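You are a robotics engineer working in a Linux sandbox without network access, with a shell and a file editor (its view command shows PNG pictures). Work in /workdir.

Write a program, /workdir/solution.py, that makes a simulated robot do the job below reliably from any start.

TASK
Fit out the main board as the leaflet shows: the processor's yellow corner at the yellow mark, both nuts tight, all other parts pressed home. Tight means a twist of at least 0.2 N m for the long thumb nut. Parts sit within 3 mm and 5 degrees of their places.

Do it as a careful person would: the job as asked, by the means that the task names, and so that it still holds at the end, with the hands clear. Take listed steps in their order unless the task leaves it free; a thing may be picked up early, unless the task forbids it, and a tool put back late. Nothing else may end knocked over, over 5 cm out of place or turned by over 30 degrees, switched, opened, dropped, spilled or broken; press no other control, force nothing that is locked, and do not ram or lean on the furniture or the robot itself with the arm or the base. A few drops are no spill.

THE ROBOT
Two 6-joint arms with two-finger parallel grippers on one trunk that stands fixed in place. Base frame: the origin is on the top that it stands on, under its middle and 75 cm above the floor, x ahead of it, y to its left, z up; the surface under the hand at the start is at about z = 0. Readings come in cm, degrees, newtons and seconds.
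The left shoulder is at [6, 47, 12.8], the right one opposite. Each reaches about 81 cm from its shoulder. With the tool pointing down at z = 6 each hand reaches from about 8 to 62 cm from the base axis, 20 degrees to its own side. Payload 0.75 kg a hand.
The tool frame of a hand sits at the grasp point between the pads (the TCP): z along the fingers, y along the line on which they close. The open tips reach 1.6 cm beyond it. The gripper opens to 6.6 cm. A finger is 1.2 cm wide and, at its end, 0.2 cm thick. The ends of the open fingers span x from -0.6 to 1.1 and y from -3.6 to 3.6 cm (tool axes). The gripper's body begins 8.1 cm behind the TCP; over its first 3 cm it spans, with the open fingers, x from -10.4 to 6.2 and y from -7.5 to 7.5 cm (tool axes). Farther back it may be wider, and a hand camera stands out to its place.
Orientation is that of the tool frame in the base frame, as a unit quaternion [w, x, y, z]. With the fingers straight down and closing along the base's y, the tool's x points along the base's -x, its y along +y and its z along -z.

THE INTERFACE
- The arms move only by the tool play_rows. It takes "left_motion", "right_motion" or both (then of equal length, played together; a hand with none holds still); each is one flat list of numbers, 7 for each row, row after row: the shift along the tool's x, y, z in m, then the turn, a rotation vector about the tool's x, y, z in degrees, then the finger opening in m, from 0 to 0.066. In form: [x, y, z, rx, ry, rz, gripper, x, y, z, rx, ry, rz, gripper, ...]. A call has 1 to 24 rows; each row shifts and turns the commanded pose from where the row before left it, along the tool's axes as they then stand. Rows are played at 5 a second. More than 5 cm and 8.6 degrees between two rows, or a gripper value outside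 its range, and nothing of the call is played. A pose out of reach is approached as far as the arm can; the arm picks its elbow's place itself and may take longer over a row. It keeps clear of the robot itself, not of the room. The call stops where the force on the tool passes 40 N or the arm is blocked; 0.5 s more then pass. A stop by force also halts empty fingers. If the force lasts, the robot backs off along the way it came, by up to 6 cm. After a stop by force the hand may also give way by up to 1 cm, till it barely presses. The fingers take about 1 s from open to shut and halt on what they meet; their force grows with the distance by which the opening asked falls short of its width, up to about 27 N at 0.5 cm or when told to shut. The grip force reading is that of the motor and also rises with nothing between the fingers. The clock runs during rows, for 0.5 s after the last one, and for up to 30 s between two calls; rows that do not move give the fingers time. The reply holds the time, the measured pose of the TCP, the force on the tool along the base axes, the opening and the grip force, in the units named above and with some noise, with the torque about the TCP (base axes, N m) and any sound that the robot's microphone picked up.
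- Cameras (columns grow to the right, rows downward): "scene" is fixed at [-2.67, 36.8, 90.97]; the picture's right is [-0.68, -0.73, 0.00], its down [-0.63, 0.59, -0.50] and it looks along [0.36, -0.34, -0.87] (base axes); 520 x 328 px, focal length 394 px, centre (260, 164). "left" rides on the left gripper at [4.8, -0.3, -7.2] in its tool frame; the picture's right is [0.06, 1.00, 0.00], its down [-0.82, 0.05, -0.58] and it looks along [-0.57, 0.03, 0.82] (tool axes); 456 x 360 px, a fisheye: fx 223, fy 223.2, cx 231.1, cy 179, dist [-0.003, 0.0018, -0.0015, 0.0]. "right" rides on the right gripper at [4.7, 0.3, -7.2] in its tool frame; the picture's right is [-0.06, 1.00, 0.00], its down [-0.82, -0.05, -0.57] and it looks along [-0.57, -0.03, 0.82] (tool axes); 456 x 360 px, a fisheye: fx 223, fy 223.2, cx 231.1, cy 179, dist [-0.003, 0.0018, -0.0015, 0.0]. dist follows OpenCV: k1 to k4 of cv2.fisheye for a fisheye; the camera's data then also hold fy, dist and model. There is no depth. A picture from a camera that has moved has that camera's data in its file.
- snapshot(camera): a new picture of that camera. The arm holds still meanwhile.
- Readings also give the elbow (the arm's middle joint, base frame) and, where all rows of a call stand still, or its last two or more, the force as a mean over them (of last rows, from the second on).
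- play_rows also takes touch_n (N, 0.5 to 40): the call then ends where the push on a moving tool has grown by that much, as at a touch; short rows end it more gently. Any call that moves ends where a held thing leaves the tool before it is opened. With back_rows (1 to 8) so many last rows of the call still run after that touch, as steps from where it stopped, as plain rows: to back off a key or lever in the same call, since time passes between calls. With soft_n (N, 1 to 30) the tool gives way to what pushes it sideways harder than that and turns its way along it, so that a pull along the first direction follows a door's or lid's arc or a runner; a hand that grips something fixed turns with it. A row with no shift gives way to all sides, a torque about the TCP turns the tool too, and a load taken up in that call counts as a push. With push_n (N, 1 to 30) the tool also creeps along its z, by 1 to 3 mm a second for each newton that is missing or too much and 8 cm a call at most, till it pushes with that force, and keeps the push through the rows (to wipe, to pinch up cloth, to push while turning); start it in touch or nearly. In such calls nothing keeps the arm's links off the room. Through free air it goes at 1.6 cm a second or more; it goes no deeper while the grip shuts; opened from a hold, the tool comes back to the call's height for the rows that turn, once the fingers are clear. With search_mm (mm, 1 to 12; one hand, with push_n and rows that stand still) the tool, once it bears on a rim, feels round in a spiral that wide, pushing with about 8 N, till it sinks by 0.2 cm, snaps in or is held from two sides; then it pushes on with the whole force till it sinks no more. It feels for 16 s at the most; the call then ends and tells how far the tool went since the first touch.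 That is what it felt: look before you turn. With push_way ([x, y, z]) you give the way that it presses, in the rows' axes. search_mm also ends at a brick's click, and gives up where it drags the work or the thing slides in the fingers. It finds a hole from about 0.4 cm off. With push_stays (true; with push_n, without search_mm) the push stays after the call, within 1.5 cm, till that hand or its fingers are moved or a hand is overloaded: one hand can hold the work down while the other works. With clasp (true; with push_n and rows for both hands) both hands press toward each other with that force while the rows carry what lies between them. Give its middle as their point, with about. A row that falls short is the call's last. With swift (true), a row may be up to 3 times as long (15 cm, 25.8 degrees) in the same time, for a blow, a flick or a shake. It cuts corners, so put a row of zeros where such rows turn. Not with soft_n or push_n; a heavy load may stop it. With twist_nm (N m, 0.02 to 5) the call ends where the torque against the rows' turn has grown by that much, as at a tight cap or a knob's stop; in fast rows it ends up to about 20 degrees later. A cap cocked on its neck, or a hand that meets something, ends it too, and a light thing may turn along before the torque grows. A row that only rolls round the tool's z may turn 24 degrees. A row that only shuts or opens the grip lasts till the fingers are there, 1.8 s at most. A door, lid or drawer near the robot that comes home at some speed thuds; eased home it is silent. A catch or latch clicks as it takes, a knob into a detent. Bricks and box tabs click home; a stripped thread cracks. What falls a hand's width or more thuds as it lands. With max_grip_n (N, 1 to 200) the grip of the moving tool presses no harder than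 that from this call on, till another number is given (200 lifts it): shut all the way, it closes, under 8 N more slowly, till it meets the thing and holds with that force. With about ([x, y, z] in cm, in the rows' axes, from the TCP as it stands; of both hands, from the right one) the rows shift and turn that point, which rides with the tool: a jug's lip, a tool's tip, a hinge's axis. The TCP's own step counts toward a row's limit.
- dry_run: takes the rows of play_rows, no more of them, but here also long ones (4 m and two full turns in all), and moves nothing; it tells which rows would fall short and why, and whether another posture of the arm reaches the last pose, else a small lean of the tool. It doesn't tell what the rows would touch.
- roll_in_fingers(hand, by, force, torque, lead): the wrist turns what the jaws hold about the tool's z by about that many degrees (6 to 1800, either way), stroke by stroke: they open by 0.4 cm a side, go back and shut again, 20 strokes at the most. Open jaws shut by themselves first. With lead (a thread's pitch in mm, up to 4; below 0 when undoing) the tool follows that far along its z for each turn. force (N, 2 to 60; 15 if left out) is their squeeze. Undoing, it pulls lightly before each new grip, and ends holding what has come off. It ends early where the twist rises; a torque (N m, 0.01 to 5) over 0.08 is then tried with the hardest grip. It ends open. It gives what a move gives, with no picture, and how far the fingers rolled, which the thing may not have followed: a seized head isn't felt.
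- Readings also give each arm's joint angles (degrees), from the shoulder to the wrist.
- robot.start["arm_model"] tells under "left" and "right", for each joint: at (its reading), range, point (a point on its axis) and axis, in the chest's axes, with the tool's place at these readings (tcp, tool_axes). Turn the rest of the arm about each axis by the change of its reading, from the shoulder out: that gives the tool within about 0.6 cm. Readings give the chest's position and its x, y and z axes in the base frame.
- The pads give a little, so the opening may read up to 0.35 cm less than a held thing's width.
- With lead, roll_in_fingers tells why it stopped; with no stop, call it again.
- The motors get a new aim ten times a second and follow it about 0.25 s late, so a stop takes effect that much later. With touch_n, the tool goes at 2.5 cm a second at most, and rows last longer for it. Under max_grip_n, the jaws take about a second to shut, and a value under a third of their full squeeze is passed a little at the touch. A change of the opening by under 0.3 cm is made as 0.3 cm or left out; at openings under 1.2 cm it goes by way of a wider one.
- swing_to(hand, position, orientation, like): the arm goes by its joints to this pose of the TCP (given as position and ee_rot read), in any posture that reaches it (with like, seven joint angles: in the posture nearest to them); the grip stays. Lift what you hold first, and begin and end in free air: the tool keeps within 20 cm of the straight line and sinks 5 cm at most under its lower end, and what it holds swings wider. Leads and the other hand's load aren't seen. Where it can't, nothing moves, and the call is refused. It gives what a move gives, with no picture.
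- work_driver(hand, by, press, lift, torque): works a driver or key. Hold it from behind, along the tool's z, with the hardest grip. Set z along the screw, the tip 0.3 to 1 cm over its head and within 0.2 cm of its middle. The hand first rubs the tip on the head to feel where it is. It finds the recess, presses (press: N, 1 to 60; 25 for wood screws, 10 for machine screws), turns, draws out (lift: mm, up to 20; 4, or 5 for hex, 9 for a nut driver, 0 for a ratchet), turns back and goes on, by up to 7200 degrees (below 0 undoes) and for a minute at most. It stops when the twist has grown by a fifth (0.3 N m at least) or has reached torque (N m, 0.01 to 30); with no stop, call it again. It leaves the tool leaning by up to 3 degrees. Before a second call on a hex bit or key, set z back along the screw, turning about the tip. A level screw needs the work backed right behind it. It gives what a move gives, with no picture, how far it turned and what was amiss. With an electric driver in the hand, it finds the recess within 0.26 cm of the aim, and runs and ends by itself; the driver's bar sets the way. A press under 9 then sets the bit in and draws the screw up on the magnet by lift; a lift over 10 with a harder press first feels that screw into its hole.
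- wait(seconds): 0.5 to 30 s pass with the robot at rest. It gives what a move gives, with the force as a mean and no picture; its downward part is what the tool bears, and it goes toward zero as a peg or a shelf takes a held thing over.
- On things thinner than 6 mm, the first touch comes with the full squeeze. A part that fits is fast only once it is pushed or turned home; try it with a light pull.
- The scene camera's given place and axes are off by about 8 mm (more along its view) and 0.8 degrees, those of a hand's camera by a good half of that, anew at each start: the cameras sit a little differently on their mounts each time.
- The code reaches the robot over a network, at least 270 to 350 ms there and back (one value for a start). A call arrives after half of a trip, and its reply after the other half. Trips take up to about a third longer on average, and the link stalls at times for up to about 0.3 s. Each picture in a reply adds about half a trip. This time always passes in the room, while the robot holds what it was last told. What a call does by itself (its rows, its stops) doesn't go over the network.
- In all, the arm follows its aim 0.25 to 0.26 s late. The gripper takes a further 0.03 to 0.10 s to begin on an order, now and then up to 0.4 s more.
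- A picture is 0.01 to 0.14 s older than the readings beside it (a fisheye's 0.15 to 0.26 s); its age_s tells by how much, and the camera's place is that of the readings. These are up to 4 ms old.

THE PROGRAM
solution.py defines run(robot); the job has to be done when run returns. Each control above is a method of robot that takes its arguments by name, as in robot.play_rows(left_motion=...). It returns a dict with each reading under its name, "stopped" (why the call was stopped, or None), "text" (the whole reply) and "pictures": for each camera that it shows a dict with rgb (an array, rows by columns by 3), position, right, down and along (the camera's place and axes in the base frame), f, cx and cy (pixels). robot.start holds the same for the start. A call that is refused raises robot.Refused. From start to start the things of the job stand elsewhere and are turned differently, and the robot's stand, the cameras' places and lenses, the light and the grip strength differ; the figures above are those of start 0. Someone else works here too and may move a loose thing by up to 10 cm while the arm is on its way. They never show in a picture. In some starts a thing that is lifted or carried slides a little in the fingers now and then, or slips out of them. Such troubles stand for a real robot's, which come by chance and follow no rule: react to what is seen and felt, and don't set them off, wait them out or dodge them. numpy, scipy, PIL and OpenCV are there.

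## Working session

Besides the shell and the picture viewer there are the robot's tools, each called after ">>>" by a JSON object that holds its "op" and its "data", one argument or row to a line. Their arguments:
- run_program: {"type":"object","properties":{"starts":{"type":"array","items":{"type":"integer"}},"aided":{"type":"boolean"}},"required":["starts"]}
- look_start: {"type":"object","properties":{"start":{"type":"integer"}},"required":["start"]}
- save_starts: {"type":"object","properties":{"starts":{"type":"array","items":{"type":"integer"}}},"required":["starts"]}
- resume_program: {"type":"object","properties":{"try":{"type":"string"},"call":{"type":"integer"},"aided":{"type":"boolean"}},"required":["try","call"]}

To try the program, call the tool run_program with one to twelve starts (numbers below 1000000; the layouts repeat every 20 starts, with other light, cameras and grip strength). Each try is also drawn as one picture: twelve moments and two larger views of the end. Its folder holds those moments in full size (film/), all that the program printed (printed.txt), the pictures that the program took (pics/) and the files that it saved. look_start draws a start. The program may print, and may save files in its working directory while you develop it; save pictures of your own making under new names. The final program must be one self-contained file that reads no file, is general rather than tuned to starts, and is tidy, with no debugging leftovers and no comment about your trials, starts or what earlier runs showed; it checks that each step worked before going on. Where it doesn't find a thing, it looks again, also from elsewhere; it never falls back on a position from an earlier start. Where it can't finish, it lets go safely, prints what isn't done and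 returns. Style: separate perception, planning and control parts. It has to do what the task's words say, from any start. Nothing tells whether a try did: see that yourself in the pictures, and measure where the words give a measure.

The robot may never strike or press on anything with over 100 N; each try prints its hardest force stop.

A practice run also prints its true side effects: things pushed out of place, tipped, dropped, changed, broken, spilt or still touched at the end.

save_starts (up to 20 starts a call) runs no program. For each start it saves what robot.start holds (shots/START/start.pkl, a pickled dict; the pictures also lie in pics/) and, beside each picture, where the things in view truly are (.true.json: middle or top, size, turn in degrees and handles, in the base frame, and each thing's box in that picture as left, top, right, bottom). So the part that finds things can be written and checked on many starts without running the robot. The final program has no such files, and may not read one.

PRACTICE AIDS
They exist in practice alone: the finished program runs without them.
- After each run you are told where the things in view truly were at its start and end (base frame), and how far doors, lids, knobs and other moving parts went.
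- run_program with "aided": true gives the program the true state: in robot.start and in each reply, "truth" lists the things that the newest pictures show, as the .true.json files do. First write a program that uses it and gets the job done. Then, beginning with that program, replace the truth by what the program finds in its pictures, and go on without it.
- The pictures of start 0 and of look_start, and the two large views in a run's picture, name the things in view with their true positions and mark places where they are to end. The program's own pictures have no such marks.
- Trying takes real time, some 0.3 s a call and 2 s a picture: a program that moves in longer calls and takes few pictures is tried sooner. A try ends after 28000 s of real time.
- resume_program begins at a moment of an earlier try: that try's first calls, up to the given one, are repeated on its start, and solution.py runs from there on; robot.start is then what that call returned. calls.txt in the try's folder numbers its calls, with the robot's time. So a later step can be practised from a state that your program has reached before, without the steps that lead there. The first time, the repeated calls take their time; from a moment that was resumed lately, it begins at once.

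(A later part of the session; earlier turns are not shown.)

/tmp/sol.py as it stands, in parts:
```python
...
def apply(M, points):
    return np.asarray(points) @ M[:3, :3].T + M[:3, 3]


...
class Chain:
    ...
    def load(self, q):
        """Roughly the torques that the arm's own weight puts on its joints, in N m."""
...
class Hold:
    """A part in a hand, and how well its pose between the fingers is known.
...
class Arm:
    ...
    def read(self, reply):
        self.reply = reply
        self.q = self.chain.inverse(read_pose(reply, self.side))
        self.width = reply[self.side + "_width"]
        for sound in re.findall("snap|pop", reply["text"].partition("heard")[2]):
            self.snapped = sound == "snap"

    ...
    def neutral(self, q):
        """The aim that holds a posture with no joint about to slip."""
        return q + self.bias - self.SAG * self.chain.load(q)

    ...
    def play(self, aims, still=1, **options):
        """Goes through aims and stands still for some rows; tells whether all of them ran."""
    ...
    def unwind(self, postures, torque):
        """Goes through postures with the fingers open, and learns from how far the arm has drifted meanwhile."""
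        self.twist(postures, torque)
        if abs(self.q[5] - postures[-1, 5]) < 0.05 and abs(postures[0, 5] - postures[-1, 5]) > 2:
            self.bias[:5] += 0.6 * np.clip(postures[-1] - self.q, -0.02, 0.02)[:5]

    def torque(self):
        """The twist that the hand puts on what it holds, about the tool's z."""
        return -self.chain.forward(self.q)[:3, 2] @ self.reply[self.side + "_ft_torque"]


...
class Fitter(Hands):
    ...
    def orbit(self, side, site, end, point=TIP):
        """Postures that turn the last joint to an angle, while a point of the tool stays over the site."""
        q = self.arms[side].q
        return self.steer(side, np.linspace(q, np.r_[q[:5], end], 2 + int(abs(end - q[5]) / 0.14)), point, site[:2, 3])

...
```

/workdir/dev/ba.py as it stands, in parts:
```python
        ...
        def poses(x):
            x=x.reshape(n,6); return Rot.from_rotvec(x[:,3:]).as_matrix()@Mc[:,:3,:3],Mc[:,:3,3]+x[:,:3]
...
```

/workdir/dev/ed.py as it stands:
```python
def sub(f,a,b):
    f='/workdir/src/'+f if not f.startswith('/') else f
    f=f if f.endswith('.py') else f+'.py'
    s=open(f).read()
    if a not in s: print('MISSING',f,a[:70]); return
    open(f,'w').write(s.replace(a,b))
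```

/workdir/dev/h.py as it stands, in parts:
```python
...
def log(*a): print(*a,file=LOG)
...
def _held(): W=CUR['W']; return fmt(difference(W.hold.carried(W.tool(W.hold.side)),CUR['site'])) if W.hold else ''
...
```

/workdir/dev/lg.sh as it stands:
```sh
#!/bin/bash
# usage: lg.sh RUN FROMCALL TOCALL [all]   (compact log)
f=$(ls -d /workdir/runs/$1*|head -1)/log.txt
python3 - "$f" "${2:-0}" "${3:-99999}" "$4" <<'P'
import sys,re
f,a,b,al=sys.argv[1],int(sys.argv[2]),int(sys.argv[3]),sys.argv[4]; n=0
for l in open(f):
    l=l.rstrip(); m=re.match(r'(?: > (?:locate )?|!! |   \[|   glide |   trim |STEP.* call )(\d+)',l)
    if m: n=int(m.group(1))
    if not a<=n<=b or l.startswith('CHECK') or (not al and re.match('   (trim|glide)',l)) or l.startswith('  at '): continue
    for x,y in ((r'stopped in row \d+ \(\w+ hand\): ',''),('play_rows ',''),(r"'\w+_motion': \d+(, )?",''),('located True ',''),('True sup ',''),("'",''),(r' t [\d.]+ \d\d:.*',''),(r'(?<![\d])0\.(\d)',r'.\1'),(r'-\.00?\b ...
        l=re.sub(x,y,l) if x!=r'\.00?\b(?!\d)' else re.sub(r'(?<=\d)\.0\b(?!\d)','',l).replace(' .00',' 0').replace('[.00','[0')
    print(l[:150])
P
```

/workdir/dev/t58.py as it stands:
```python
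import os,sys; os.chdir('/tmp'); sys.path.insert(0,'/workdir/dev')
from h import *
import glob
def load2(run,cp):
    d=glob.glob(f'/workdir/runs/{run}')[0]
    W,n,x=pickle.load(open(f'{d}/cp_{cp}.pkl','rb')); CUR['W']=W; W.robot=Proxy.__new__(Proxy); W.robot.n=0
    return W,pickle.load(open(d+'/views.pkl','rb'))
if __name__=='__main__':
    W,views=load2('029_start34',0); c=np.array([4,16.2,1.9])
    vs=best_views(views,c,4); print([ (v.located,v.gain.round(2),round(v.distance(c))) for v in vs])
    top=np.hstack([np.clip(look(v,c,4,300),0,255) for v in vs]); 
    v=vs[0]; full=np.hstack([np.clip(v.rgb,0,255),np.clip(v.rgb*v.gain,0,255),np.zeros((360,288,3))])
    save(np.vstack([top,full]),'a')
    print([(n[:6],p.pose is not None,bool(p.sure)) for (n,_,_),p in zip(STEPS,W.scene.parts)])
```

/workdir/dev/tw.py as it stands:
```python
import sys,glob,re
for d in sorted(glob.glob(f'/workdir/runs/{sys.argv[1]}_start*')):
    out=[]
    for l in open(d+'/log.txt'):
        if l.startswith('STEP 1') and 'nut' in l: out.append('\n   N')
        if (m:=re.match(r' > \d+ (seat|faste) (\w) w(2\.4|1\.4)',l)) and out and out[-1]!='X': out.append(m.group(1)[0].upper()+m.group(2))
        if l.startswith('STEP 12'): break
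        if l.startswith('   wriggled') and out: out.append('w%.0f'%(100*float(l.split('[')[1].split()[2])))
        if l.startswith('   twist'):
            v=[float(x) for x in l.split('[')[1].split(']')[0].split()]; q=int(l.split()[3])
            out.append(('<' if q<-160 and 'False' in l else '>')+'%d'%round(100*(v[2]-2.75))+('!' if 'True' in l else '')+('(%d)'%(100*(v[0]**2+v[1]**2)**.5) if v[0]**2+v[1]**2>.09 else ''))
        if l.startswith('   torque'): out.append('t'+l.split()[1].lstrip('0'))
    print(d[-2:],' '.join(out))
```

```bash
cd /workdir/dev; python3 sum.py 031 | cut -c1-260; python3 tw.py 031 | sed -E 's/( t-?\.?[0-9.]+){3,} (t-?\.[0-9]+)/ t..\2/g' | cut -c1-250
```

```text
031_start40 0:25 1:29 2:20 3:19 4:36 5:39 6:48 7:43 8:36 9:23 10:83 11:58 12:20 13:36 14:25 15:50 16:46 | END 678 1721.2 21:20:42 rss 251 cpu 200
    2yell:308gone 1nut:439gone green:634gone
031_start44 0:16 1:28 2:27 3:41 4:20 5:19 6:44 7:32 8:24 9:20 10:90 11:74 12:25 13:19 14:34 15:53 16:61 | END 669 1720.5 21:21:00 rss 252 cpu 192
    chips:89gone green:615nomeet
031_start46 0:19 1:26 2:70 3:20 4:19 5:21 6:40 7:26 8:19 9:24 10:78 11:74 12:20 13:25 14:35 15:79 16:42 | END 679 1804.5 21:22:46 rss 248 cpu 199
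    chips:118gone 124gone 1yell:260gone red c:618miss green:659miss
031_start49 0:19 1:50 2:18 3:55 4:43 5:36 6:31 7:36 8:22 9:23 10:115 11:57 12:41 13:33 14:106 15:22 16:63 | END 812 1976.4 21:28:04 rss 250 cpu 212
    1nut:386the arm was stopped on its way 486gone fan:561the arm was stopped on its way 2memo:638miss 661gone green:795miss
031_start50 0:58 1:82 2:46 3:21 4:40 5:39 6:32 7:22 8:43 9:22 10:76 11:89 12:21 13:61 14:25 15:38 16:67 | END 824 2026.8 21:27:25 rss 252 cpu 225
    proce:51DROP 64nomeet 77nomeet beepe:142miss purpl:273miss 1memo:663miss green:804miss
031_start52 0:134 1:27 2:17 3:20 4:39 5:39 6:133 7:61 8:45 9:20 10:74 11:109 12:27 13:69 14:55 15:62 16:-973 | Traceback (most recent call last):
    proce:52STOP 99the part is not to be found 153nomeet white:343gone 1memo:815miss 2memo:877miss red c:945miss green:1011miss 1058miss 1103miss 1153miss
031_start53 0:46 1:51 2:20 3:19 4:41 5:21 6:42 7:38 8:45 9:24 10:76 11:57 12:21 13:57 14:25 15:67 16:20 | END 712 1802.2 21:23:23 rss 246 cpu 176
    purpl:180gone 1nut:461gone 1memo:580miss red c:673miss
031_start54 0:20 1:26 2:22 3:23 4:37 5:39 6:52 7:20 8:32 9:20 10:70 11:145 12:36 13:56 14:101 15:21 16:46 | END 808 2003.2 21:30:24 rss 233 cpu 198
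    2nut:434gone 1memo:611miss 2memo:671miss 695miss 726gone green:779miss
031_start56 0:22 1:47 2:25 3:65 4:24 5:37 6:56 7:21 8:41 9:29 10:79 11:82 12:21 13:31 14:77 15:49 16:55 | END 803 2011.9 21:26:38 rss 252 cpu 236
    1nut:412gone 2memo:653miss 676miss green:765gone
031_start57 0:19 1:47 2:30 3:35 4:20 5:21 6:47 7:41 8:41 9:22 10:145 11:56 12:21 13:59 14:26 15:22 16:61 | END 755 1881.2 21:23:59 rss 250 cpu 184
    chips:111gone 2yell:312gone 1nut:386miss 1memo:616miss
031_start58 0:20 1:25 2:30 3:44 4:42 5:34 6:27 7:30 8:36 9:23 10:77 11:102 12:20 13:40 14:29 15:51 16:19 | END 691 1743.0 21:20:53 rss 250 cpu 168
    teal :119gone 1yell:267gone 1memo:572miss
031_start59 0:17 1:40 2:45 3:37 4:23 5:35 6:47 7:41 8:44 9:42 10:59 11:72 12:28 13:44 14:20 15:68 16:372 | FAILED green card / END 1076 2603.6 21:42:32 rss 252 cpu 326
    beepe:70STOP white:242gone heat :379nomeet 1memo:597miss red c:685miss green:735miss 754miss 800miss 854miss 899miss 946miss 992miss 1009miss 1064miss clear:1066the arm was stopped on its way
40 
   N Sl w68 >-1 <36 >-3 t.05 <31 >-4 t.05 <-1 >-12 t.07 <-15 >-23 t.02 <1 >-7 t.09 <17 >6! t.44 
   N Sr w57 >-13 <2 >-6 t.05 <21 >-8 t.07 <10 >1 t.03 <3 >-5 t.05 <-2 >-14 t.07 <3 >-4! t.41
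44 
   N Sr w61 >-2 <24 >-14 t.08 <12 >-1 t.06 <-19 >-25 t.03 <7 >-9 t.06 <-45 >5 t.01 <0 >4! t..t.02 <-5 >33(179) t-0.00 Fr <41 t-0.02 t.31 t.51 
   N Sr w63 >-12 <-2 >-13 t.10 <-14 >-19 t.07 <-14 >-21 t.09 <-10 >-19 t.02 <-18 >-24 t.07 <-9 >-17! t.37
46 
   N Sl w59 >-13 <32 >-4 t.04 <-1 >-7 t.07 <17 >11 t.10 <35 >-8 t.03 <-20 >-17 t.03 <15 >12! t.41 
   N Sr w55 >-7 <4 >-4 t.06 <0 >-7 t.06 <4 >-6 t.05 <13 >3 t.06 <7 >-1 t.04 <-1 >-7! t.43
49 
   N Sl w89 w78 >39! <26 >-7 t.07 <3 >-3 t.07 <39 >-6 t.05 <-5 >-14 t.05 <-2 >-12 t-0.01 <-3 >-14 t.04 <-23 >17! t.39 
   N Sr w58 >-11 <2 >-7 t.03 <-9 >-16 t.06 <0 >-8 t.06 <7 >-1 t.01 <5 >-6 t.04 <3 >-3! t.39
50 
   N Sl w63 >3 <44 >-24 t.07 <21 >-19 t.07 <-20 >-33 t.09 <-11 >-22 t.04 <2 >2 t.04 <6 >3! t.37 
   N Sr Sr w53 >-22 <-10 >-14 t.06 <22 >-16 t.03 <-2 >-11 t.03 <-14 >-28 t.06 <8 >2 t.05 <11 >4! t.39
52 
   N Sr w63 >-5 <18 >11 t.05 <17 >8 t.07 <26 >3 t.05 <34 >2 t.04 <8 >-1 t.04 <-3 >-10! t.42 
   N Sr w64 >-22 <-1 >-8 t.03 <0 >-8 t.09 <-3 >-13 t.02 <-3 >-14 t.07 <-20 >8 t.07 <5 >-1 t.30 t.24 <7 t.09 t.03 t-0.09 <11 >11(185) t.02 Fr <-17 t..t.03 t-0.03 <-27 >-33(195) t-0.03 Fr <-12 t..t.07 t-0.02 <-9 >-15! t.46
53 
   N Sl w63 >-5 <9 >-5 t.02 <-2 >-8 t.02 <1 >-9 t.03 <-28 >0 t.05 <12 >4 t.03 <11 >-13! t.40 
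   N Sr w52 >-8 <6 >8 t.05 <27 >-32 t.05 <11 >3 t.03 <-5 >-13 t.06 <-1 >-12 t.03 <-14 >-22! t.39
54 
   N Sr w56 >-8 <1 >-3 t.05 <8 >-1 t.04 <10 >0 t.02 <5 >-5 t.07 <8 >-4 t.03 <1 >-2! t.37 
   N Sr w70 >-7! <2 >-1 t.09 <23 >2 t-0.02 <19 >11 t.08 <17 >9 t.03 <14 >7 t.05 <10 >-1 t.08 <3 >-18(157) t-0.05 Fr <-15 t..t.04 t-0.05 <-20 >4(169) t-0.01 Fr <-14 t..t.01 t-0.04 <-9 >-8!(31) t.41
56 
   N Sl w48 >57 <14 >-3 t.08 <3 >0 t.07 <-2 >-9 t.07 <-10 >-18 t.02 <-26 >4 t.06 <16 >8! t.37 
   N Sr w62 >-2 <21 >-10 t.08 <-3 >-11 t.07 <27 >-8 t.04 <-22 >-6 t.03 <-11 >-18 t.08 <0 >-6! t.43
57 
   N Sr w97 Sr w58 >-13! <4 >0 t.03 <31 >-23 t.08 <-2 >-10 t.05 <-8 >-17 t.05 <-25 >-2 t.05 <20 >8 t-0.01 <13 >-16(126) t-0.02 Fr <-23 t..t.08 t-0.05 <-35(33) >-55(201) t-0.02 Fr <-14 t..t.08 <-36 >-12(191) t.03 Fr <-9 t.33 
   N Sr w64 >-14 <0 >-8 t.10 <-4 >-11 t.05 <-12 >-18 t.05 <-3 >-14 t.08 <3 >-8 t.08 <-6 >-11! t.40
58 
   N Sl w64 >0 <25 >-14 t.05 <-1 >-9 t.10 <0 >-5 t.08 <10 >-1 t.02 <9 >1 t.07 <-4 >-8! t.41 
   N Sl w77 >-5 <-11 >-11 t.04 <15 >9 t.05 <25 >-11 t.04 <36 >9 t.04 <11 >0 t.04 <12 >3! t..t.02 <-21 >14(180) t-0.01 Fl <-16 t.12 t.47
59 
   N Sr w64 >-7 <-11 >-22 t.06 <-5 >-14 t.06 <29 >-22 t.01 <13 >3 t.04 <-5 >-14 t.05 <15 >9! t.36 
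   N Sr w56 >-9 <28 >-5 t.04 <13 >5 t.08 <8 >-2 t.08 <4 >-6 t.04 <-2 >-12 t.03 <-21 >-10! t.37
```

```bash
cd /workdir/dev; nutlog(){ ./lg.sh $1 $2 $3 | grep -v "^ *fingers\|closed" | sed -E 's/ tilt.*//; s/(yaw -?[0-9]+)\/[-0-9]+/\1/; s/\[[-. 0-9]+\|[-. 0-9]+\] //' | cut -c1-120; }; grep -n "STEP 1[012]" ../runs/031_start57/log.txt | cut -c1-60; nutlog 031_start57 440 505
```

```text
327:STEP 10 first nut call 365 t 840.2 20:56:21 rss 220 cpu 
457:STEP 11 second nut call 510 t 1229.2 21:06:39 rss 221 cp
501:STEP 12 fan call 566 t 1441.4 21:13:02 rss 221 cpu 142 r
 [443] {twist_nm: .2} the held thing left the tool; SYNC
 twist False q6 164 [-.17 -1.25 2.59] w .0 -.01 T[-.45 -.59 -.05] yaw 139
 torque -.02 q6 164 w 0 T[-.45 -.59 -.05] yaw 139
 BOARD moved [.46 .48 0 | .0 .0 .6]
 confirm ok T[-.42 -.55 .04] yaw 139
 > 447 faste r w2.4 t0 c.0
 confirm ok T[-.42 -.54 .08] yaw 139
 twist False q6 -166 [-.11 .06 2.52] w 3.3 -.04 T[-.45 -.59 -.05] yaw 139
 torque .29 q6 -162 w 2.36 T[-.45 -.59 -.05] yaw 139
 torque .17 q6 -158 w 2.36 T[-.45 -.59 -.05] yaw 139
 torque .18 q6 -153 w 2.36 T[-.45 -.59 -.05] yaw 139
 torque .14 q6 -149 w 2.36 T[-.45 -.59 -.05] yaw 139
 torque .08 q6 -144 w 2.32 T[-.45 -.59 -.05] yaw 139
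 torque -.05 q6 -138 w 2.25 T[-.45 -.59 -.05] yaw 139
 twist False q6 -166 [-.31 -.12 2.4 ] w 3.26 -.02 T[-.45 -.59 -.05] yaw 139
 [469] {twist_nm: .2} the held thing left the tool; SYNC
 twist False q6 -96 [-1.73 1.03 2.2 ] w .0 -.02 T[-.45 -.59 -.05] yaw 138
 torque -.02 q6 -96 w 0 T[-.45 -.59 -.05] yaw 138
 confirm ok T[-.47 -.54 -.12] yaw 138
 > 473 faste r w2.4 t0 c.0
 confirm ok T[-.48 -.55 -.09] yaw 138
 twist False q6 -166 [-.1 -.02 2.61] w 3.3 .0 T[-.45 -.59 -.05] yaw 138
 torque .30 q6 -163 w 2.35 T[-.45 -.59 -.05] yaw 138
 torque .25 q6 -159 w 2.36 T[-.45 -.59 -.05] yaw 138
 torque .22 q6 -155 w 2.36 T[-.45 -.59 -.05] yaw 137
 torque .23 q6 -150 w 2.36 T[-.45 -.59 -.05] yaw 137
 torque .06 q6 -145 w 2.34 T[-.45 -.59 -.05] yaw 137
 torque -.03 q6 -140 w 2.29 T[-.45 -.59 -.05] yaw 137
 torque .08 q6 -135 w 2.23 T[-.45 -.59 -.05] yaw 137
 twist False q6 -166 [-.28 -.06 2.39] w 3.33 -.08 T[-.45 -.59 -.05] yaw 137
 [495] {twist_nm: .2} the held thing left the tool; SYNC
 twist False q6 -86 [-1.62 1.03 2.63] w .0 .03 T[-.45 -.49 -.05] yaw 137
 torque .03 q6 -86 w 0 T[-.45 -.49 -.05] yaw 137
 confirm ok T[-.46 -.44 -.12] yaw 137
 > 499 faste r w2.4 t0 c.0
 confirm ok T[-.46 -.44 -.09] yaw 137
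 twist False q6 -166 [-.09 -.02 2.66] w 3.3 -.02 T[-.45 -.49 -.05] yaw 137
 torque .33 q6 -163 w 2.35 T[-.45 -.49 -.05] yaw 137
```

```bash
cd /workdir/dev; nutlog(){ ./lg.sh $1 $2 $3 | grep -v "^ *fingers\|closed" | sed -E 's/ tilt.*//; s/(yaw -?[0-9]+)\/[-0-9]+/\1/; s/\[[-. 0-9]+\|[-. 0-9]+\] //' | cut -c1-120; }; grep "STEP 1[012]" ../runs/031_start5[24]/log.txt | cut -c1-70; nutlog 031_start52 690 780 | tail -42; nutlog 031_start54 480 575 | tail -32
```

```text
../runs/031_start52/log.txt:STEP 10 first nut call 577 t 1283.8 21:05:
../runs/031_start52/log.txt:STEP 11 second nut call 651 t 1537.3 21:13
../runs/031_start52/log.txt:STEP 12 fan call 760 t 1875.4 21:20:32 rss
../runs/031_start54/log.txt:STEP 10 first nut call 333 t 756.2 20:55:0
../runs/031_start54/log.txt:STEP 11 second nut call 403 t 997.3 21:01:
../runs/031_start54/log.txt:STEP 12 fan call 548 t 1402.9 21:13:20 rss
 torque .02 q6 -39 w 0 T[-.15 -.09 -.05] yaw 42
 BOARD moved [.13 .09 0 | .0 .0 .5]
 confirm ok T[-.12 -.01 -.12] yaw 42
 > 715 faste r w2.4 t0 c.0
 confirm ok T[-.12 -.07 -.03] yaw 42
 twist False q6 -166 [-.01 .03 2.58] w 3.29 -.05 T[-.15 -.09 -.05] yaw 42
 torque .24 q6 -162 w 2.38 T[-.15 -.09 -.05] yaw 42
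 torque .21 q6 -157 w 2.38 T[-.15 -.09 -.05] yaw 42
 torque .11 q6 -152 w 2.34 T[-.15 -.09 -.05] yaw 42
 torque .03 q6 -147 w 2.31 T[-.15 -.09 -.05] yaw 42
 torque -.03 q6 -142 w 2.27 T[-.15 -.09 -.05] yaw 42
 twist False q6 -166 [-.04 .02 2.48] w 3.25 -.06 T[-.15 -.09 -.05] yaw 42
 [733] {twist_nm: .2} the held thing left the tool; SYNC
 twist False q6 -91 [-1.63 1.08 2.42] w .0 -.02 T[-.25 -.09 -.05] yaw 42
 torque -.03 q6 -91 w 0 T[-.25 -.09 -.05] yaw 42
 confirm ok T[-.25 -.11 .19] yaw 41
 > 737 faste r w2.4 t0 c.0
 confirm ok T[-.20 -.06 .03] yaw 41
 twist False q6 -166 [-.08 -.11 2.63] w 3.29 -.07 T[-.25 -.09 -.05] yaw 41
 torque .27 q6 -162 w 2.38 T[-.25 -.09 -.05] yaw 41
 torque .22 q6 -158 w 2.38 T[-.25 -.09 -.05] yaw 41
 torque .14 q6 -153 w 2.34 T[-.25 -.09 -.05] yaw 41
 torque .07 q6 -147 w 2.34 T[-.25 -.09 -.05] yaw 41
 torque -.02 q6 -142 w 2.27 T[-.25 -.09 -.05] yaw 41
 twist False q6 -166 [-.07 .03 2.66] w 3.25 -.05 T[-.25 -.09 -.05] yaw 41
 [755] {twist_nm: .2} the torque grew by the amount asked; SYNC
 twist True q6 -132 [-.28 .03 2.6 ] w 2.2 -.01 T[-.25 -.09 -.05] yaw 41
 torque .46 q6 -129 w 2.20 T[-.25 -.09 -.05] yaw 40
 confirm ok T[-.21 -.08 .14] yaw 40
STEP 12 fan call 760
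 > 760 pick r w5.4 t0 c.4
 confirm ok T[-.35 -.11 -.05] yaw 5
 held1 True m 1.48 w 5.28 T[-.31 -.13 .01] yaw 5
 > 768 seat r w5.4 t1 c.3
 held1 True m 1.21 1.23 w 5.28 T[-.12 -.09 .05] yaw -89
 wr< [-.02 -.02 .66 | .5 .4 -.4]
 wr> [-.04 .04 .41 | .1 .0 .1]
 held1 True m 1.22 1.22 w 5.28 T[-.13 -.13 -.04] yaw -90
 wr< [.03 -.03 .66 | .1 .0 .1]
 wr> [.10 -.03 .15 | 0 -.1 .5]
 bore 11 to [.14 .02 .19 | .3 -.2 .2]
 bore 17 to [.09 -.01 .26 | .2 -.5 .2]
 torque -.05 q6 -142 w 2.26 T[-.45 -.19 -.05] yaw 88
 twist False q6 -166 [-.16 .03 2.55] w 3.28 -.05 T[-.45 -.19 -.05] yaw 88
 [522] {twist_nm: .2} the held thing left the tool; SYNC
 twist False q6 -36 [-.61 1.58 2.79] w .0 .01 T[-.15 .11 -.05] yaw 86
 torque -.01 q6 -36 w 0 T[-.15 .11 -.05] yaw 86
 BOARD moved [-.14 -.36 0 | .0 .0 -1.2]
 confirm ok T[-.14 .15 -.13] yaw 86
 > 526 faste r w2.4 t0 c.0
 confirm ok T[-.13 .12 -.10] yaw 86
 twist False q6 -166 [-0. -.04 2.61] w 3.31 -.08 T[-.15 .11 -.05] yaw 86
 torque .32 q6 -162 w 2.38 T[-.15 .11 -.05] yaw 86
 torque .22 q6 -157 w 2.38 T[-.15 .11 -.05] yaw 86
 torque .12 q6 -153 w 2.38 T[-.15 .11 -.05] yaw 86
 torque .01 q6 -147 w 2.34 T[-.15 .11 -.05] yaw 86
 torque -.04 q6 -141 w 2.26 T[-.15 .11 -.05] yaw 86
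 twist False q6 -166 [-.09 .03 2.66] w 3.28 -.05 T[-.15 .11 -.05] yaw 86
 [543] {twist_nm: .2} the torque grew by the amount asked; SYNC
 twist True q6 -131 [-.31 .03 2.67] w 2.22 -.04 T[-.15 .11 -.05] yaw 86
 torque .41 q6 -128 w 2.22 T[-.15 .11 -.05] yaw 86
 confirm ok T[-.21 .11 -.12] yaw 85
STEP 12 fan call 548
 > locate 548 [ .309 -34.132 1.568]
 find 2 views (array([ .02, -33.99, 1.58]), array([-0. , .01, 1. ]), np.False_, T[-.28 .11 -.02] yaw -120
 find 4 views (array([ .01, -33.99, 1.59]), array([0., 0., 1.]), np.False_, T[-.29 .11 -.01] yaw -120
 > 556 pick r w5.4 t0 c.4
 confirm ok noloc T[-.30 .12 -.03] yaw -120
 held1 True m 1.39 1.40 noloc w 5.26 T[-.27 .19 .01] yaw -120
 > 565 seat r w5.4 t1 c.2
 held1 True m 1.14 1.22 w 5.26 T[-.04 .07 -.06] yaw -179
 wr< [-.06 -.08 .59 | -.2 .0 -.1]
 wr> [-.12 .01 .30 | -.1 .2 .1]
 held1 True m 1.10 1.17 w 5.26 T[-.12 .14 -.04] yaw -180
```

```bash
cd /workdir/dev; python3 - <<'E'
from ed import sub
sub('s_fitting','''        arm, torques = self.arms[side], []
        while len(torques) < 9 and arm.q[5] < arm.chain.high[5] - 0.12 and arm.width > 1.9:
            if not arm.play([arm.neutral(self.orbit(side, site, arm.q[5] + 0.1)[-1])], 3):
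                break
            torques.append(arm.torque())
            if torques[-1] > TIGHT or (len(torques) > 2 and min(torques[-3:]) > SLIPPING):
                return arm.width > 1.9
            if len(torques) > 2 and max(torques[-3:]) < FREE:
                break
        return False
''','''        arm, torques, widths = self.arms[side], [], []
        while len(torques) < 12 and arm.q[5] < arm.chain.high[5] - 0.12 and arm.width > 1.9:
            if not arm.play([arm.neutral(self.orbit(side, site, arm.q[5] + 0.1)[-1])], 3):
                break
            torques, widths = torques + [arm.torque()], widths + [arm.width]
            if torques[-1] > TIGHT or (len(torques) > 2 and min(torques[-3:]) > SLIPPING):
                return arm.width > 1.9
            if len(torques) > 2 and max(torques[-3:]) < FREE and np.ptp(widths[-3:]) < 0.04:
                break
        return False
''')
sub('s_fitting','''        for _ in range(14):
            if arm.opening != NUT_OPENING:
''','''        for _ in range(14):
            flat = arm.q[5] + FACET / 2 * (arm.width > ON_FLATS)
            if arm.opening != NUT_OPENING:
''')
sub('s_fitting','''            arm.unwind(self.orbit(side, site, arm.chain.low[5] + 0.15), SEATED)''','''            arm.unwind(self.orbit(side, site, flat - (flat - arm.chain.low[5] - 0.06) // FACET * FACET), SEATED)''')
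sub('s_fitting','''NUT_OPENING = 3.3
''','''# The nut's head has eight flats, and the fingers hold best across two of them; across corners they stand wider apart.
NUT_OPENING, ON_FLATS, FACET = 3.3, 2.28, np.pi / 4
''')
E
./lg.sh 031_start59 704 860 | grep -v "^ *fingers\|closed" | sed -E 's/\[[-. 0-9]+\|[-. 0-9]+\] (w |T)/\1/' | cut -c1-125
```

```text
STEP 16 green card call 704
 > 704 pick l w1.8 t12lo c5.4
 confirm ok T[-.15 .31 0] yaw -35/56 tilt 87/86
 held1 True m 1.38 1.39 w 1.67 T[-.11 .25 -.04] yaw -41/55 tilt 86/87
 > 713 hand r w.8 t20 c5
 held1 True m 1.58 w 1.67 T[.08 .15 .01] yaw 90/-180 tilt 20/20
 held2 True m 1.46 w .68 T[.08 .13 -.03] yaw 91/-179 tilt 20/20
 > 726 seat r w.8 t0 c1.2
 held1 True m .96 .98 w .68 T[.03 .10 -.14] yaw -90/0 tilt 0/1
 wr< [-.04 -.01 .72 | .3 .1 -.2]
 wr> [-.38 .03 -.03 | -.6 .5 .2]
!! 735 green card: did not go into its socket
 held1 True m .99 1.07 w .68 T[-.12 .11 -.25] yaw -90/0 tilt 4/1
 > 737 inspect
 held2 True m 1.36 1.38 noloc w .68 T[.01 .02 -.06] yaw -76/17 tilt 47/47
 > 741 seat r w.8 t5 c2.9
 held1 True m .96 .99 w .68 T[.03 .10 -.02] yaw -90/0 tilt 0/1
 wr< [.02 .10 1.69 | .5 -.2 .0]
 wr> [-.31 -.03 .04 | -.4 .5 .1]
 bore 12 to [-.36 .10 -.07 | -.1 .3 .2]
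 held1 True m .74 1.00 w .68 T[-.12 .24 -.29] yaw -90/0 tilt 5/0
!! 754 green card: did not go into its socket
 held1 True m .96 .98 w .68 T[-.04 .10 -.12] yaw -90/-0 tilt 4/3
 > 756 inspect
 held2 True m 1.15 1.17 w .68 T[.08 .01 -.01] yaw 136/-162 tilt 69/69
 > 761 hand l w1.8 t63lo c9
 held1 True m 1.32 1.57 w .68 T[.05 .06 .03] yaw 90/-175 tilt 29/29
 held2 True m 1.41 1.44 w 1.67 T[-.01 .12 0] yaw 91/-175 tilt 29/28
 > 775 hand r w.8 t26 c5.1
 held1 True m 1.35 1.36 w 1.67 T[.02 .01 -.06] yaw 90/-179 tilt 27/27
 held2 True m 1.47 w .68 T[.06 .12 -.09] yaw 90/-179 tilt 27/26
 > 789 seat r w.8 t0 c1.3
 held1 True m .95 1.01 w .68 T[.10 .06 -.18] yaw -90/0 tilt 1/1
 wr< [.02 0 1.20 | .1 -.2 -.3]
 wr> [-.41 -.09 -.24 | -.6 .4 .1]
 held1 False m .67 1.10 w .68 T[-.17 .08 -.59] yaw -90/0 tilt 6/1
!! 800 green card: did not go into its socket
 held1 False m .82 1.08 w .68 T[-.12 .01 -.53] yaw -90/0 tilt 5/1
 > 802 inspect
 held2 True m 1.40 1.41 w .68 T[0 .05 -.10] yaw -90/5 tilt 51/51
 > 806 hand l w1.8 t63lo c9.3
 held1 True m 1.34 1.56 w .68 T[.01 .04 -.03] yaw 90/-177 tilt 28/27
 held2 True m 1.41 1.43 w 1.67 T[.03 .14 -.02] yaw 90/-177 tilt 28/28
 > 821 hand r w.8 t27 c5.5
 held1 True m 1.33 1.33 w 1.67 T[.06 .01 -.02] yaw 90/-179 tilt 27/27
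 held2 True m 1.48 w .68 T[.13 -.02 .07] yaw 91/-179 tilt 27/28
 > 835 seat r w.8 t1 c1.9
 held1 False m .91 1.03 w .68 T[.21 0 -.07] yaw -90/0 tilt 1/1
 > 839 inspect
 held2 True m 1.26 1.34 w .68 T[.18 -.01 -.10] yaw -92/10 tilt 66/66
 > 843 seat r w.8 t0 c1.7
 held1 True m 1.09 1.11 w .68 T[.15 .09 -.12] yaw -91/-0 tilt 1/1
 wr< [-.09 -.03 .65 | .1 -.1 .1]
 wr> [-.54 .03 -.17 | -.6 .4 .5]
 held1 False m .56 1.03 w .68 T[-.20 .20 -.51] yaw -90/1 tilt 7/1
!! 854 green card: did not go into its socket
 held1 False m .70 1.12 w .68 T[-.19 .11 -.51] yaw -90/1 tilt 7/1
 > 856 inspect
 held2 True m 1.35 1.40 w .68 T[-.01 .23 -.24] yaw -91/18 tilt 50/51
 > 860 hand l w5.4 t42 c9.9
 held1 True m .76 .99 w .68 T[.03 .09 -.11] yaw 0/91 tilt 50/49
```

```bash
cd /workdir/dev; cat > cs.py <<'E'
from t58 import *
import re
rows=[]
for d in sorted(sum([glob.glob('/workdir/runs/%s_start*'%r) for r in sys.argv[1].split(',')],[])):
    L=open(d+'/log.txt').read().split('\n'); step=None; cur=None
    dumps=sorted(int(os.path.basename(f)[:4]) for f in glob.glob(d+'/data/*_held.pkl'))
    for l in L:
        if l.startswith('STEP'): step=int(l.split()[1]); cur=None
        if step not in (13,14,15,16): continue
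        if m:=re.match(r' > (\d+) seat (\w) w(\S+) t(\d+)',l):
            n=min([k for k in dumps if k>int(m[1])]+[9999])
            if n==9999: continue
            D=pickle.load(open(d+'/data/%04d_held.pkl'%n,'rb')); G=D['grasp'].poses[0]; p=apply(G,Hold.PADS)
            cur=dict(run=d[-10:-8]+d[-2:],call=int(m[1]),step=step,side=m[2],along=p[1] if step<15 else p[0],z=p[2],lean=np.degrees(np.arctan2(G[1 if step<15 else 0,2],-G[2,2])),ev=[],ok=False); rows.append(cur)
        elif l.startswith(' > '): cur=None
        if cur is None: continue
        if m:=re.match(r'   (wriggled|bore \d+) to \[(\S+) (\S+) (\S+) \|.*\] (\w+)',l):
            a,c=(float(m[3]),float(m[2])) if step<15 else (float(m[2]),float(m[3]))
            cur['ev'].append('%s(%d,%d,%d)'%(m[1][0],100*a,100*c,100*float(m[4])))
        if 'heard: snap' in l: cur['ok']=True
        if m:=re.search(r'tilt (\d+)/',l):
            cur['ev'].append('T%s'%m[1])
for r in sorted(rows,key=lambda r:(r['step']>14,abs(r['along']))):
    if any(e[0]=='w' for e in r['ev']): print(r['run'],r['call'],r['step'],r['side'],'al %.1f z %.1f lean %.0f'%(r['along'],r['z'],r['lean']),'OK ' if r['ok'] else 'XX ',' '.join(r['ev'])[:95])
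E
python3 cs.py 031 | cut -c1-150; grep -n "def card" -A12 ../src/b_models.py | cut -c1-200
```

```text
3159 581 13 r al 0.0 z 2.0 lean 0 XX  T1 w(4,4,61) T1 w(2,2,56) T1
3149 644 14 r al 0.0 z 1.9 lean -4 XX  T3 w(5,-18,35) b(7,-17,35) b(7,-16,34) b(16,-4,31) T3 T27
3152 796 13 r al -0.0 z 2.1 lean 2 XX  T2 w(0,9,40) b(4,8,34) b(6,7,34) b(6,7,27) T2 w(-3,5,21) b(-6,2,4) T2
3150 641 13 r al 0.0 z 2.1 lean 2 XX  T2 w(9,-4,50) b(11,-3,46) b(11,-3,46) b(9,-5,30) T2 w(-1,-4,24) b(-2,-1,20) b(-2,-2,9) b(-2,-4,
3159 624 14 r al 0.0 z 2.1 lean 1 OK  T1 w(0,0,54) b(-3,-1,14)
3150 669 13 r al 0.0 z 2.0 lean -4 XX  T1 w(3,-8,36) b(3,-8,28) b(3,-8,26) b(-2,-6,8) T2 T2
3150 702 14 r al -0.0 z 2.1 lean 2 OK  T2 w(-4,9,73) T1 w(4,-8,41) b(3,-7,12)
3152 865 14 r al 0.0 z 2.1 lean 0 XX  T1 w(3,2,54) b(3,4,52) b(7,1,38) b(4,2,20) T1 T1
3149 629 14 r al 0.0 z 2.0 lean 0 XX  T1 w(2,-5,49) b(-2,-2,40) b(-2,-4,19) b(-5,-1,-4) T5
3154 617 13 r al 0.0 z 1.9 lean 1 XX  T2 w(0,1,44) b(0,2,40) b(-1,1,27) b(-1,1,26) T2 T2
3158 578 13 r al 0.0 z 2.4 lean 17 OK  T1 w(-8,2,41) b(-5,5,32) b(-14,1,-7)
3153 614 14 r al 0.0 z 2.1 lean -1 OK  T0 w(5,0,52) b(6,1,47) b(1,-1,10)
3146 535 14 r al -0.0 z 2.0 lean -0 OK  T1 w(11,-4,48) b(10,-1,43) b(7,-3,33) b(6,-4,32) T3 w(6,-3,42) b(8,-3,31) b(2,-3,3)
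3153 586 13 r al 0.0 z 2.2 lean 5 OK  T1 w(1,-2,33) b(5,0,26) b(1,-2,-6)
3157 622 13 r al -0.0 z 1.8 lean -0 XX  T1 w(7,-3,47) b(6,-1,43) b(1,-2,26) b(3,-3,13) T2 T2
3157 596 13 r al 0.0 z 2.1 lean 2 XX  T2 w(-2,5,50) b(7,4,45) b(11,3,42) b(9,3,31) T1 w(-4,2,33) b(1,4,27) b(-1,2,15) b(-2,2,0) T6
3144 510 13 r al 0.0 z 2.1 lean -0 OK  T0 w(-12,2,48) b(-7,2,24) b(-11,2,2)
3146 512 13 r al -0.0 z 2.0 lean -0 OK  T2 w(4,-8,50) b(5,-4,24)
3157 655 14 r al -0.0 z 2.1 lean 1 OK  T2 w(7,-1,56) T1 w(3,1,54) b(4,3,47) b(7,2,17)
3152 821 13 r al 0.0 z 1.9 lean 4 XX  T1 w(2,-3,43) b(5,-3,42) b(5,0,33) b(0,-1,27) T1 T1
3149 597 13 r al 0.0 z 2.0 lean 0 OK  T1 w(4,-3,49) b(2,0,42) b(3,0,40) b(2,-3,22) T2 w(-15,-4,12) b(-10,-2,-17)
3152 883 14 r al 0.0 z 1.9 lean 1 XX  T1 w(-3,-1,50) b(-4,0,27) b(-6,0,27) b(-2,-2,3) T2 T2
3158 560 13 r al -0.1 z 2.4 lean 15 XX  T1 w(-4,-4,45) b(-1,-1,37) b(3,-5,26) b(3,-2,17) T2
3158 608 14 r al -0.1 z 2.4 lean 16 OK  T2 w(-10,-3,47) b(-7,-1,33) b(-8,-3,2)
3154 593 13 r al 0.1 z 2.1 lean 2 XX  T2 w(-2,0,53) b(5,3,45) b(5,2,45) b(3,2,34) T2 w(-7,1,33) b(-3,0,26) b(-6,0,18) b(-6,-1,17) T6
3159 603 13 r al 0.1 z 2.2 lean 0 OK  T2 w(-1,7,54) b(0,9,16)
3156 603 13 r al 0.1 z 2.2 lean 1 OK  T3 w(0,1,67) T2 w(5,-1,51) b(4,1,23)
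3153 555 13 r al -0.1 z 2.2 lean -0 XX  T1 w(-5,3,38) b(-5,1,38) b(0,-1,34) b(4,1,34) T4 w(-16,3,34) b(4,1,28) b(5,1,30) b(-2,2,20) T4
3149 683 14 r al -0.1 z 3.2 lean 3 XX  T5 w(-6,-3,27) b(3,1,23) b(4,2,17) b(0,-3,-3) T1 T1
3149 715 14 r al 0.1 z 2.5 lean 15 OK  T1 w(-20,-2,38) b(-11,-1,21) b(-18,-3,-15)
3154 701 14 r al 0.1 z 2.2 lean 3 XX  T2 w(-2,9,59) T2 T2 w(-3,6,55) b(-4,9,53) b(-9,9,39) b(-8,9,22) T3 T3
3140 533 13 r al 0.1 z 2.0 lean -2 OK  T3 w(-5,-1,51) b(1,1,28) b(1,1,27) b(1,0,26) T3 w(-3,-2,34) b(-4,-2,9)
3156 634 14 r al -0.1 z 2.3 lean 0 XX  T1 w(14,-7,72) T2 w(3,-6,57) T1
3140 569 14 r al 0.1 z 2.1 lean 0 OK  T2 w(2,-1,40) b(5,0,32) b(-2,2,16) b(-5,-2,-13)
3154 652 14 r al 0.1 z 2.3 lean 1 XX  T2 w(2,2,59) T2 w(3,3,60) T2
3156 682 14 r al -0.1 z 2.3 lean -2 OK  T4 w(-1,1,81) T4 T5 w(3,-20,52) b(8,-20,24)
3154 677 14 r al 0.1 z 2.3 lean 0 XX  T3 w(1,5,60) T2 T2 w(2,5,56) T2 T2
3156 659 14 r al -0.1 z 2.4 lean -1 XX  T1 w(9,-1,59) T1 T1 w(11,-1,60) T1 T1
3152 844 13 r al 0.2 z 2.4 lean -1 OK  T2 w(-15,4,30) b(-6,6,14) b(-9,3,-15)
3144 536 14 r al -0.2 z 1.8 lean -0 OK  T1 w(3,-2,46) b(-1,0,26) b(-1,0,26) b(-2,-1,22) T6 w(-9,-4,33) b(-4,-4,-1)
3154 750 15 l al 0.0 z 4.4 lean -1 OK  T2 w(-6,10,21) b(-7,1,-13)
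3154 785 16 l al 0.0 z 4.3 lean -4 XX  T1 w(-23,-11,34) b(-21,-11,2) T3 T2
3149 785 16 l al 0.0 z 4.4 lean 0 XX  T2 w(-11,-8,30) b(-13,-22,25) b(-11,-10,22) b(-15,22,-31) T7
3144 594 15 l al 0.0 z 5.4 lean 0 OK  T0 w(-12,1,44) b(-10,-26,38) b(1,7,-2)
3146 645 16 l al -0.0 z 4.5 lean -1 XX  T1 w(-2,3,37) b(7,-22,36) b(5,-12,37) b(4,4,34) T3 T3
3144 656 16 l al 0.0 z 4.4 lean 1 OK  T1 w(-7,8,33) b(3,-3,26) b(-5,22,-22)
3157 681 15 l al 0.0 z 4.5 lean -1 OK  T1 w(-5,-4,40) b(-6,-3,24) b(-8,11,-4)
3150 810 16 l al -0.0 z 4.5 lean -2 OK  T1 w(-18,3,34) b(-17,-13,13) b(-16,-2,-8)
3156 791 16 l al -0.0 z 5.3 lean 1 OK  T1 w(-7,-5,23) b(-3,-8,8) b(-8,5,-21)
3153 679 15 l al 0.0 z 4.3 lean -5 OK  T0 w(-9,11,46) b(-11,-15,11)
3140 618 15 l al -0.0 z 5.1 lean 0 OK  T2 w(-8,4,40) b(1,-7,34) b(-9,6,-8)
3158 680 16 l al -0.0 z 4.5 lean -1 OK  T1 w(-11,-4,37) b(-8,-6,-6)
3150 793 16 l al -0.1 z 4.5 lean 0 XX  T1 w(-7,-5,32) b(-19,0,-5) T3
3146 624 15 l al -0.1 z 4.3 lean 1 OK  T1 w(-5,0,41) b(-1,-18,22) b(-9,-1,1)
3154 770 16 l al -0.1 z 4.4 lean 0 XX  T1 w(-8,-9,47) b(-38,-21,21) b(-41,-13,21) b(-42,-4,6) T5
3150 745 15 l al -0.1 z 5.1 lean 45 OK  T2 w(2,-18,42) b(-3,-24,21) b(-14,-8,-7)
3149 736 15 l al 0.1 z 4.5 lean -2 OK  T2 w(-11,13,43) b(-9,-8,22) b(-15,6,-8)
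3146 665 16 l al 0.1 z 4.4 lean 2 OK  T1 w(0,-2,36) b(2,-7,-7)
3159 691 15 r al -0.1 z 5.1 lean 2 OK  T1 w(-5,-9,30) b(-9,-14,-6)
3153 662 15 l al 0.1 z 4.4 lean 0 XX  T0 w(-3,-2,46) b(-20,-12,30) b(-36,-9,19) b(-38,-11,19) T5
3149 801 16 l al -0.1 z 3.8 lean -6 OK  T1 w(-2,6,36) b(-4,1,-1)
3156 735 15 l al -0.1 z 4.5 lean 0 OK  T1 w(-15,-6,43) b(-20,-1,4)
3153 700 16 l al -0.1 z 4.4 lean -0 OK  T0 w(-10,-1,38) b(-4,-14,22) b(-7,0,-2)
3158 659 15 l al -0.1 z 5.3 lean 0 OK  T1 w(-11,10,42) b(-4,-4,-5)
3159 666 15 r al -0.1 z 5.4 lean -0 XX  T1 w(-13,-19,44) b(7,-10,35) b(8,-5,42) b(6,-9,25) T3 w(-14,-24,5) T3
3140 664 16 l al 0.1 z 4.9 lean 31 OK  T1 w(-1,-6,40) b(9,-13,28) b(2,2,2)
3157 740 16 l al 0.2 z 4.0 lean 2 OK  T1 w(5,20,37) b(2,-21,16) b(-3,25,-18)
3146 595 15 l al -0.2 z 4.5 lean 1 XX  T1 w(-1,5,32) b(5,-18,30) b(5,-17,28) b(5,-13,27) T3 w(-12,-8,27) b(-4,-24,28) b(-4,-21,28) b(-
3152 951 15 r al -1.3 z 4.2 lean -5 XX  T1 w(-3,1,37) b(-26,-3,-1) T3 T3
3152 933 15 r al -1.4 z 4.4 lean 0 XX  T1 w(-14,-1,23) b(-38,9,-7) T5
3159 1043 16 r al -2.7 z 4.5 lean -0 XX  T1 w(1,-1,51) T2 T2 w(-40,-4,-21) T5 T3
3159 741 16 r al -2.7 z 4.5 lean -5 XX  T0 w(-31,-3,4) b(-36,10,-7) T5 T4
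3159 888 16 r al -2.7 z 5.1 lean -0 XX  T0 w(-38,-2,0) T4 T4
3152 1146 16 r al -2.7 z 5.1 lean 0 XX  T0 w(-50,2,-9) T6
3159 726 16 r al -2.8 z 4.7 lean 0 XX  T0 w(-38,3,-3) T4
3152 1046 16 r al -2.8 z 4.6 lean -1 XX  T1 w(-37,-6,0) T4 T4
3152 1093 16 r al -2.8 z 4.5 lean -0 XX  T0 w(-47,-5,-17) T6 T6
3159 934 16 r al -2.8 z 4.6 lean -0 XX  T1 w(-56,-4,-18) T6 T6
3159 789 16 r al -2.8 z 4.5 lean -0 XX  T1 w(-41,-9,-24) T6 T5
3159 998 16 r al -2.9 z 4.7 lean -3 XX  T1 w(-48,2,-16) T5 T4
3159 843 16 r al -2.9 z 5.3 lean 0 XX  T1 w(-54,3,-17) T7 T7
3152 1004 16 r al -3.0 z 4.5 lean 0 XX  T0 w(-34,0,-5) T4
3159 981 16 r al -3.0 z 4.7 lean -1 XX  T1 w(-37,4,-14) T6 T6
145:def card(colour):
146-    pieces = [box(0, 0, 7.6, 0.15, 0.59, 4.6, colour), box(0, 0, 7.6, 0.78, 4.6, 5.4, colour), box(0, 0, 5.0, 0.15, 0, 0.59, GOLD),
147-              box(2.9, -0.66, 1.8, 1.18, 2.65, 4.37, SILVER), box(-1.2, -0.12, 1.6, 0.1, 1.77, 3.37, BLACK),
148-              box(-0.94, 0.12, 1.0, 0.1, 1.7, 2.7, BLACK)]
149-    grips = [((x, 0, 4.9), Y, 0.78) for x in (-2.8, -1.4, 0, 2.8)] + [((x, 0, 2.7), Z, 5.4) for x in (-1.8, 0, 1.8)]
150-    grips += [((x, 0, 3.0), Z, 4.81) for x in (-3.25, 3.25)] + [((2.9, -0.65, 3.5), X, 1.8)]
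151-    return Kind(Solid(pieces, 0.2), colour, grips, 1, 0.6, (12, 18, 24), [(7, y, 1.0) for y in (28, 33.5)])
152-
153-
154-def processor():
155-    corner = prism([(-1.56, 1.56), (-1.56, 0.21), (-0.21, 1.56)], 0.17, 0.51, YELLOW)
156-    pieces = [box(0, 0, 3.8, 3.8, 0, 0.17, GREEN), box(0, 0, 3.14, 3.14, 0.17, 0.5, SILVER), corner]
157-    return Kind(Solid(pieces), GREEN, [((0, 0, 0.1), axis, 3.8) for axis in (X, Y)], 1, 0.3, (), [(-3.9, -19.5, 1.6)])
```

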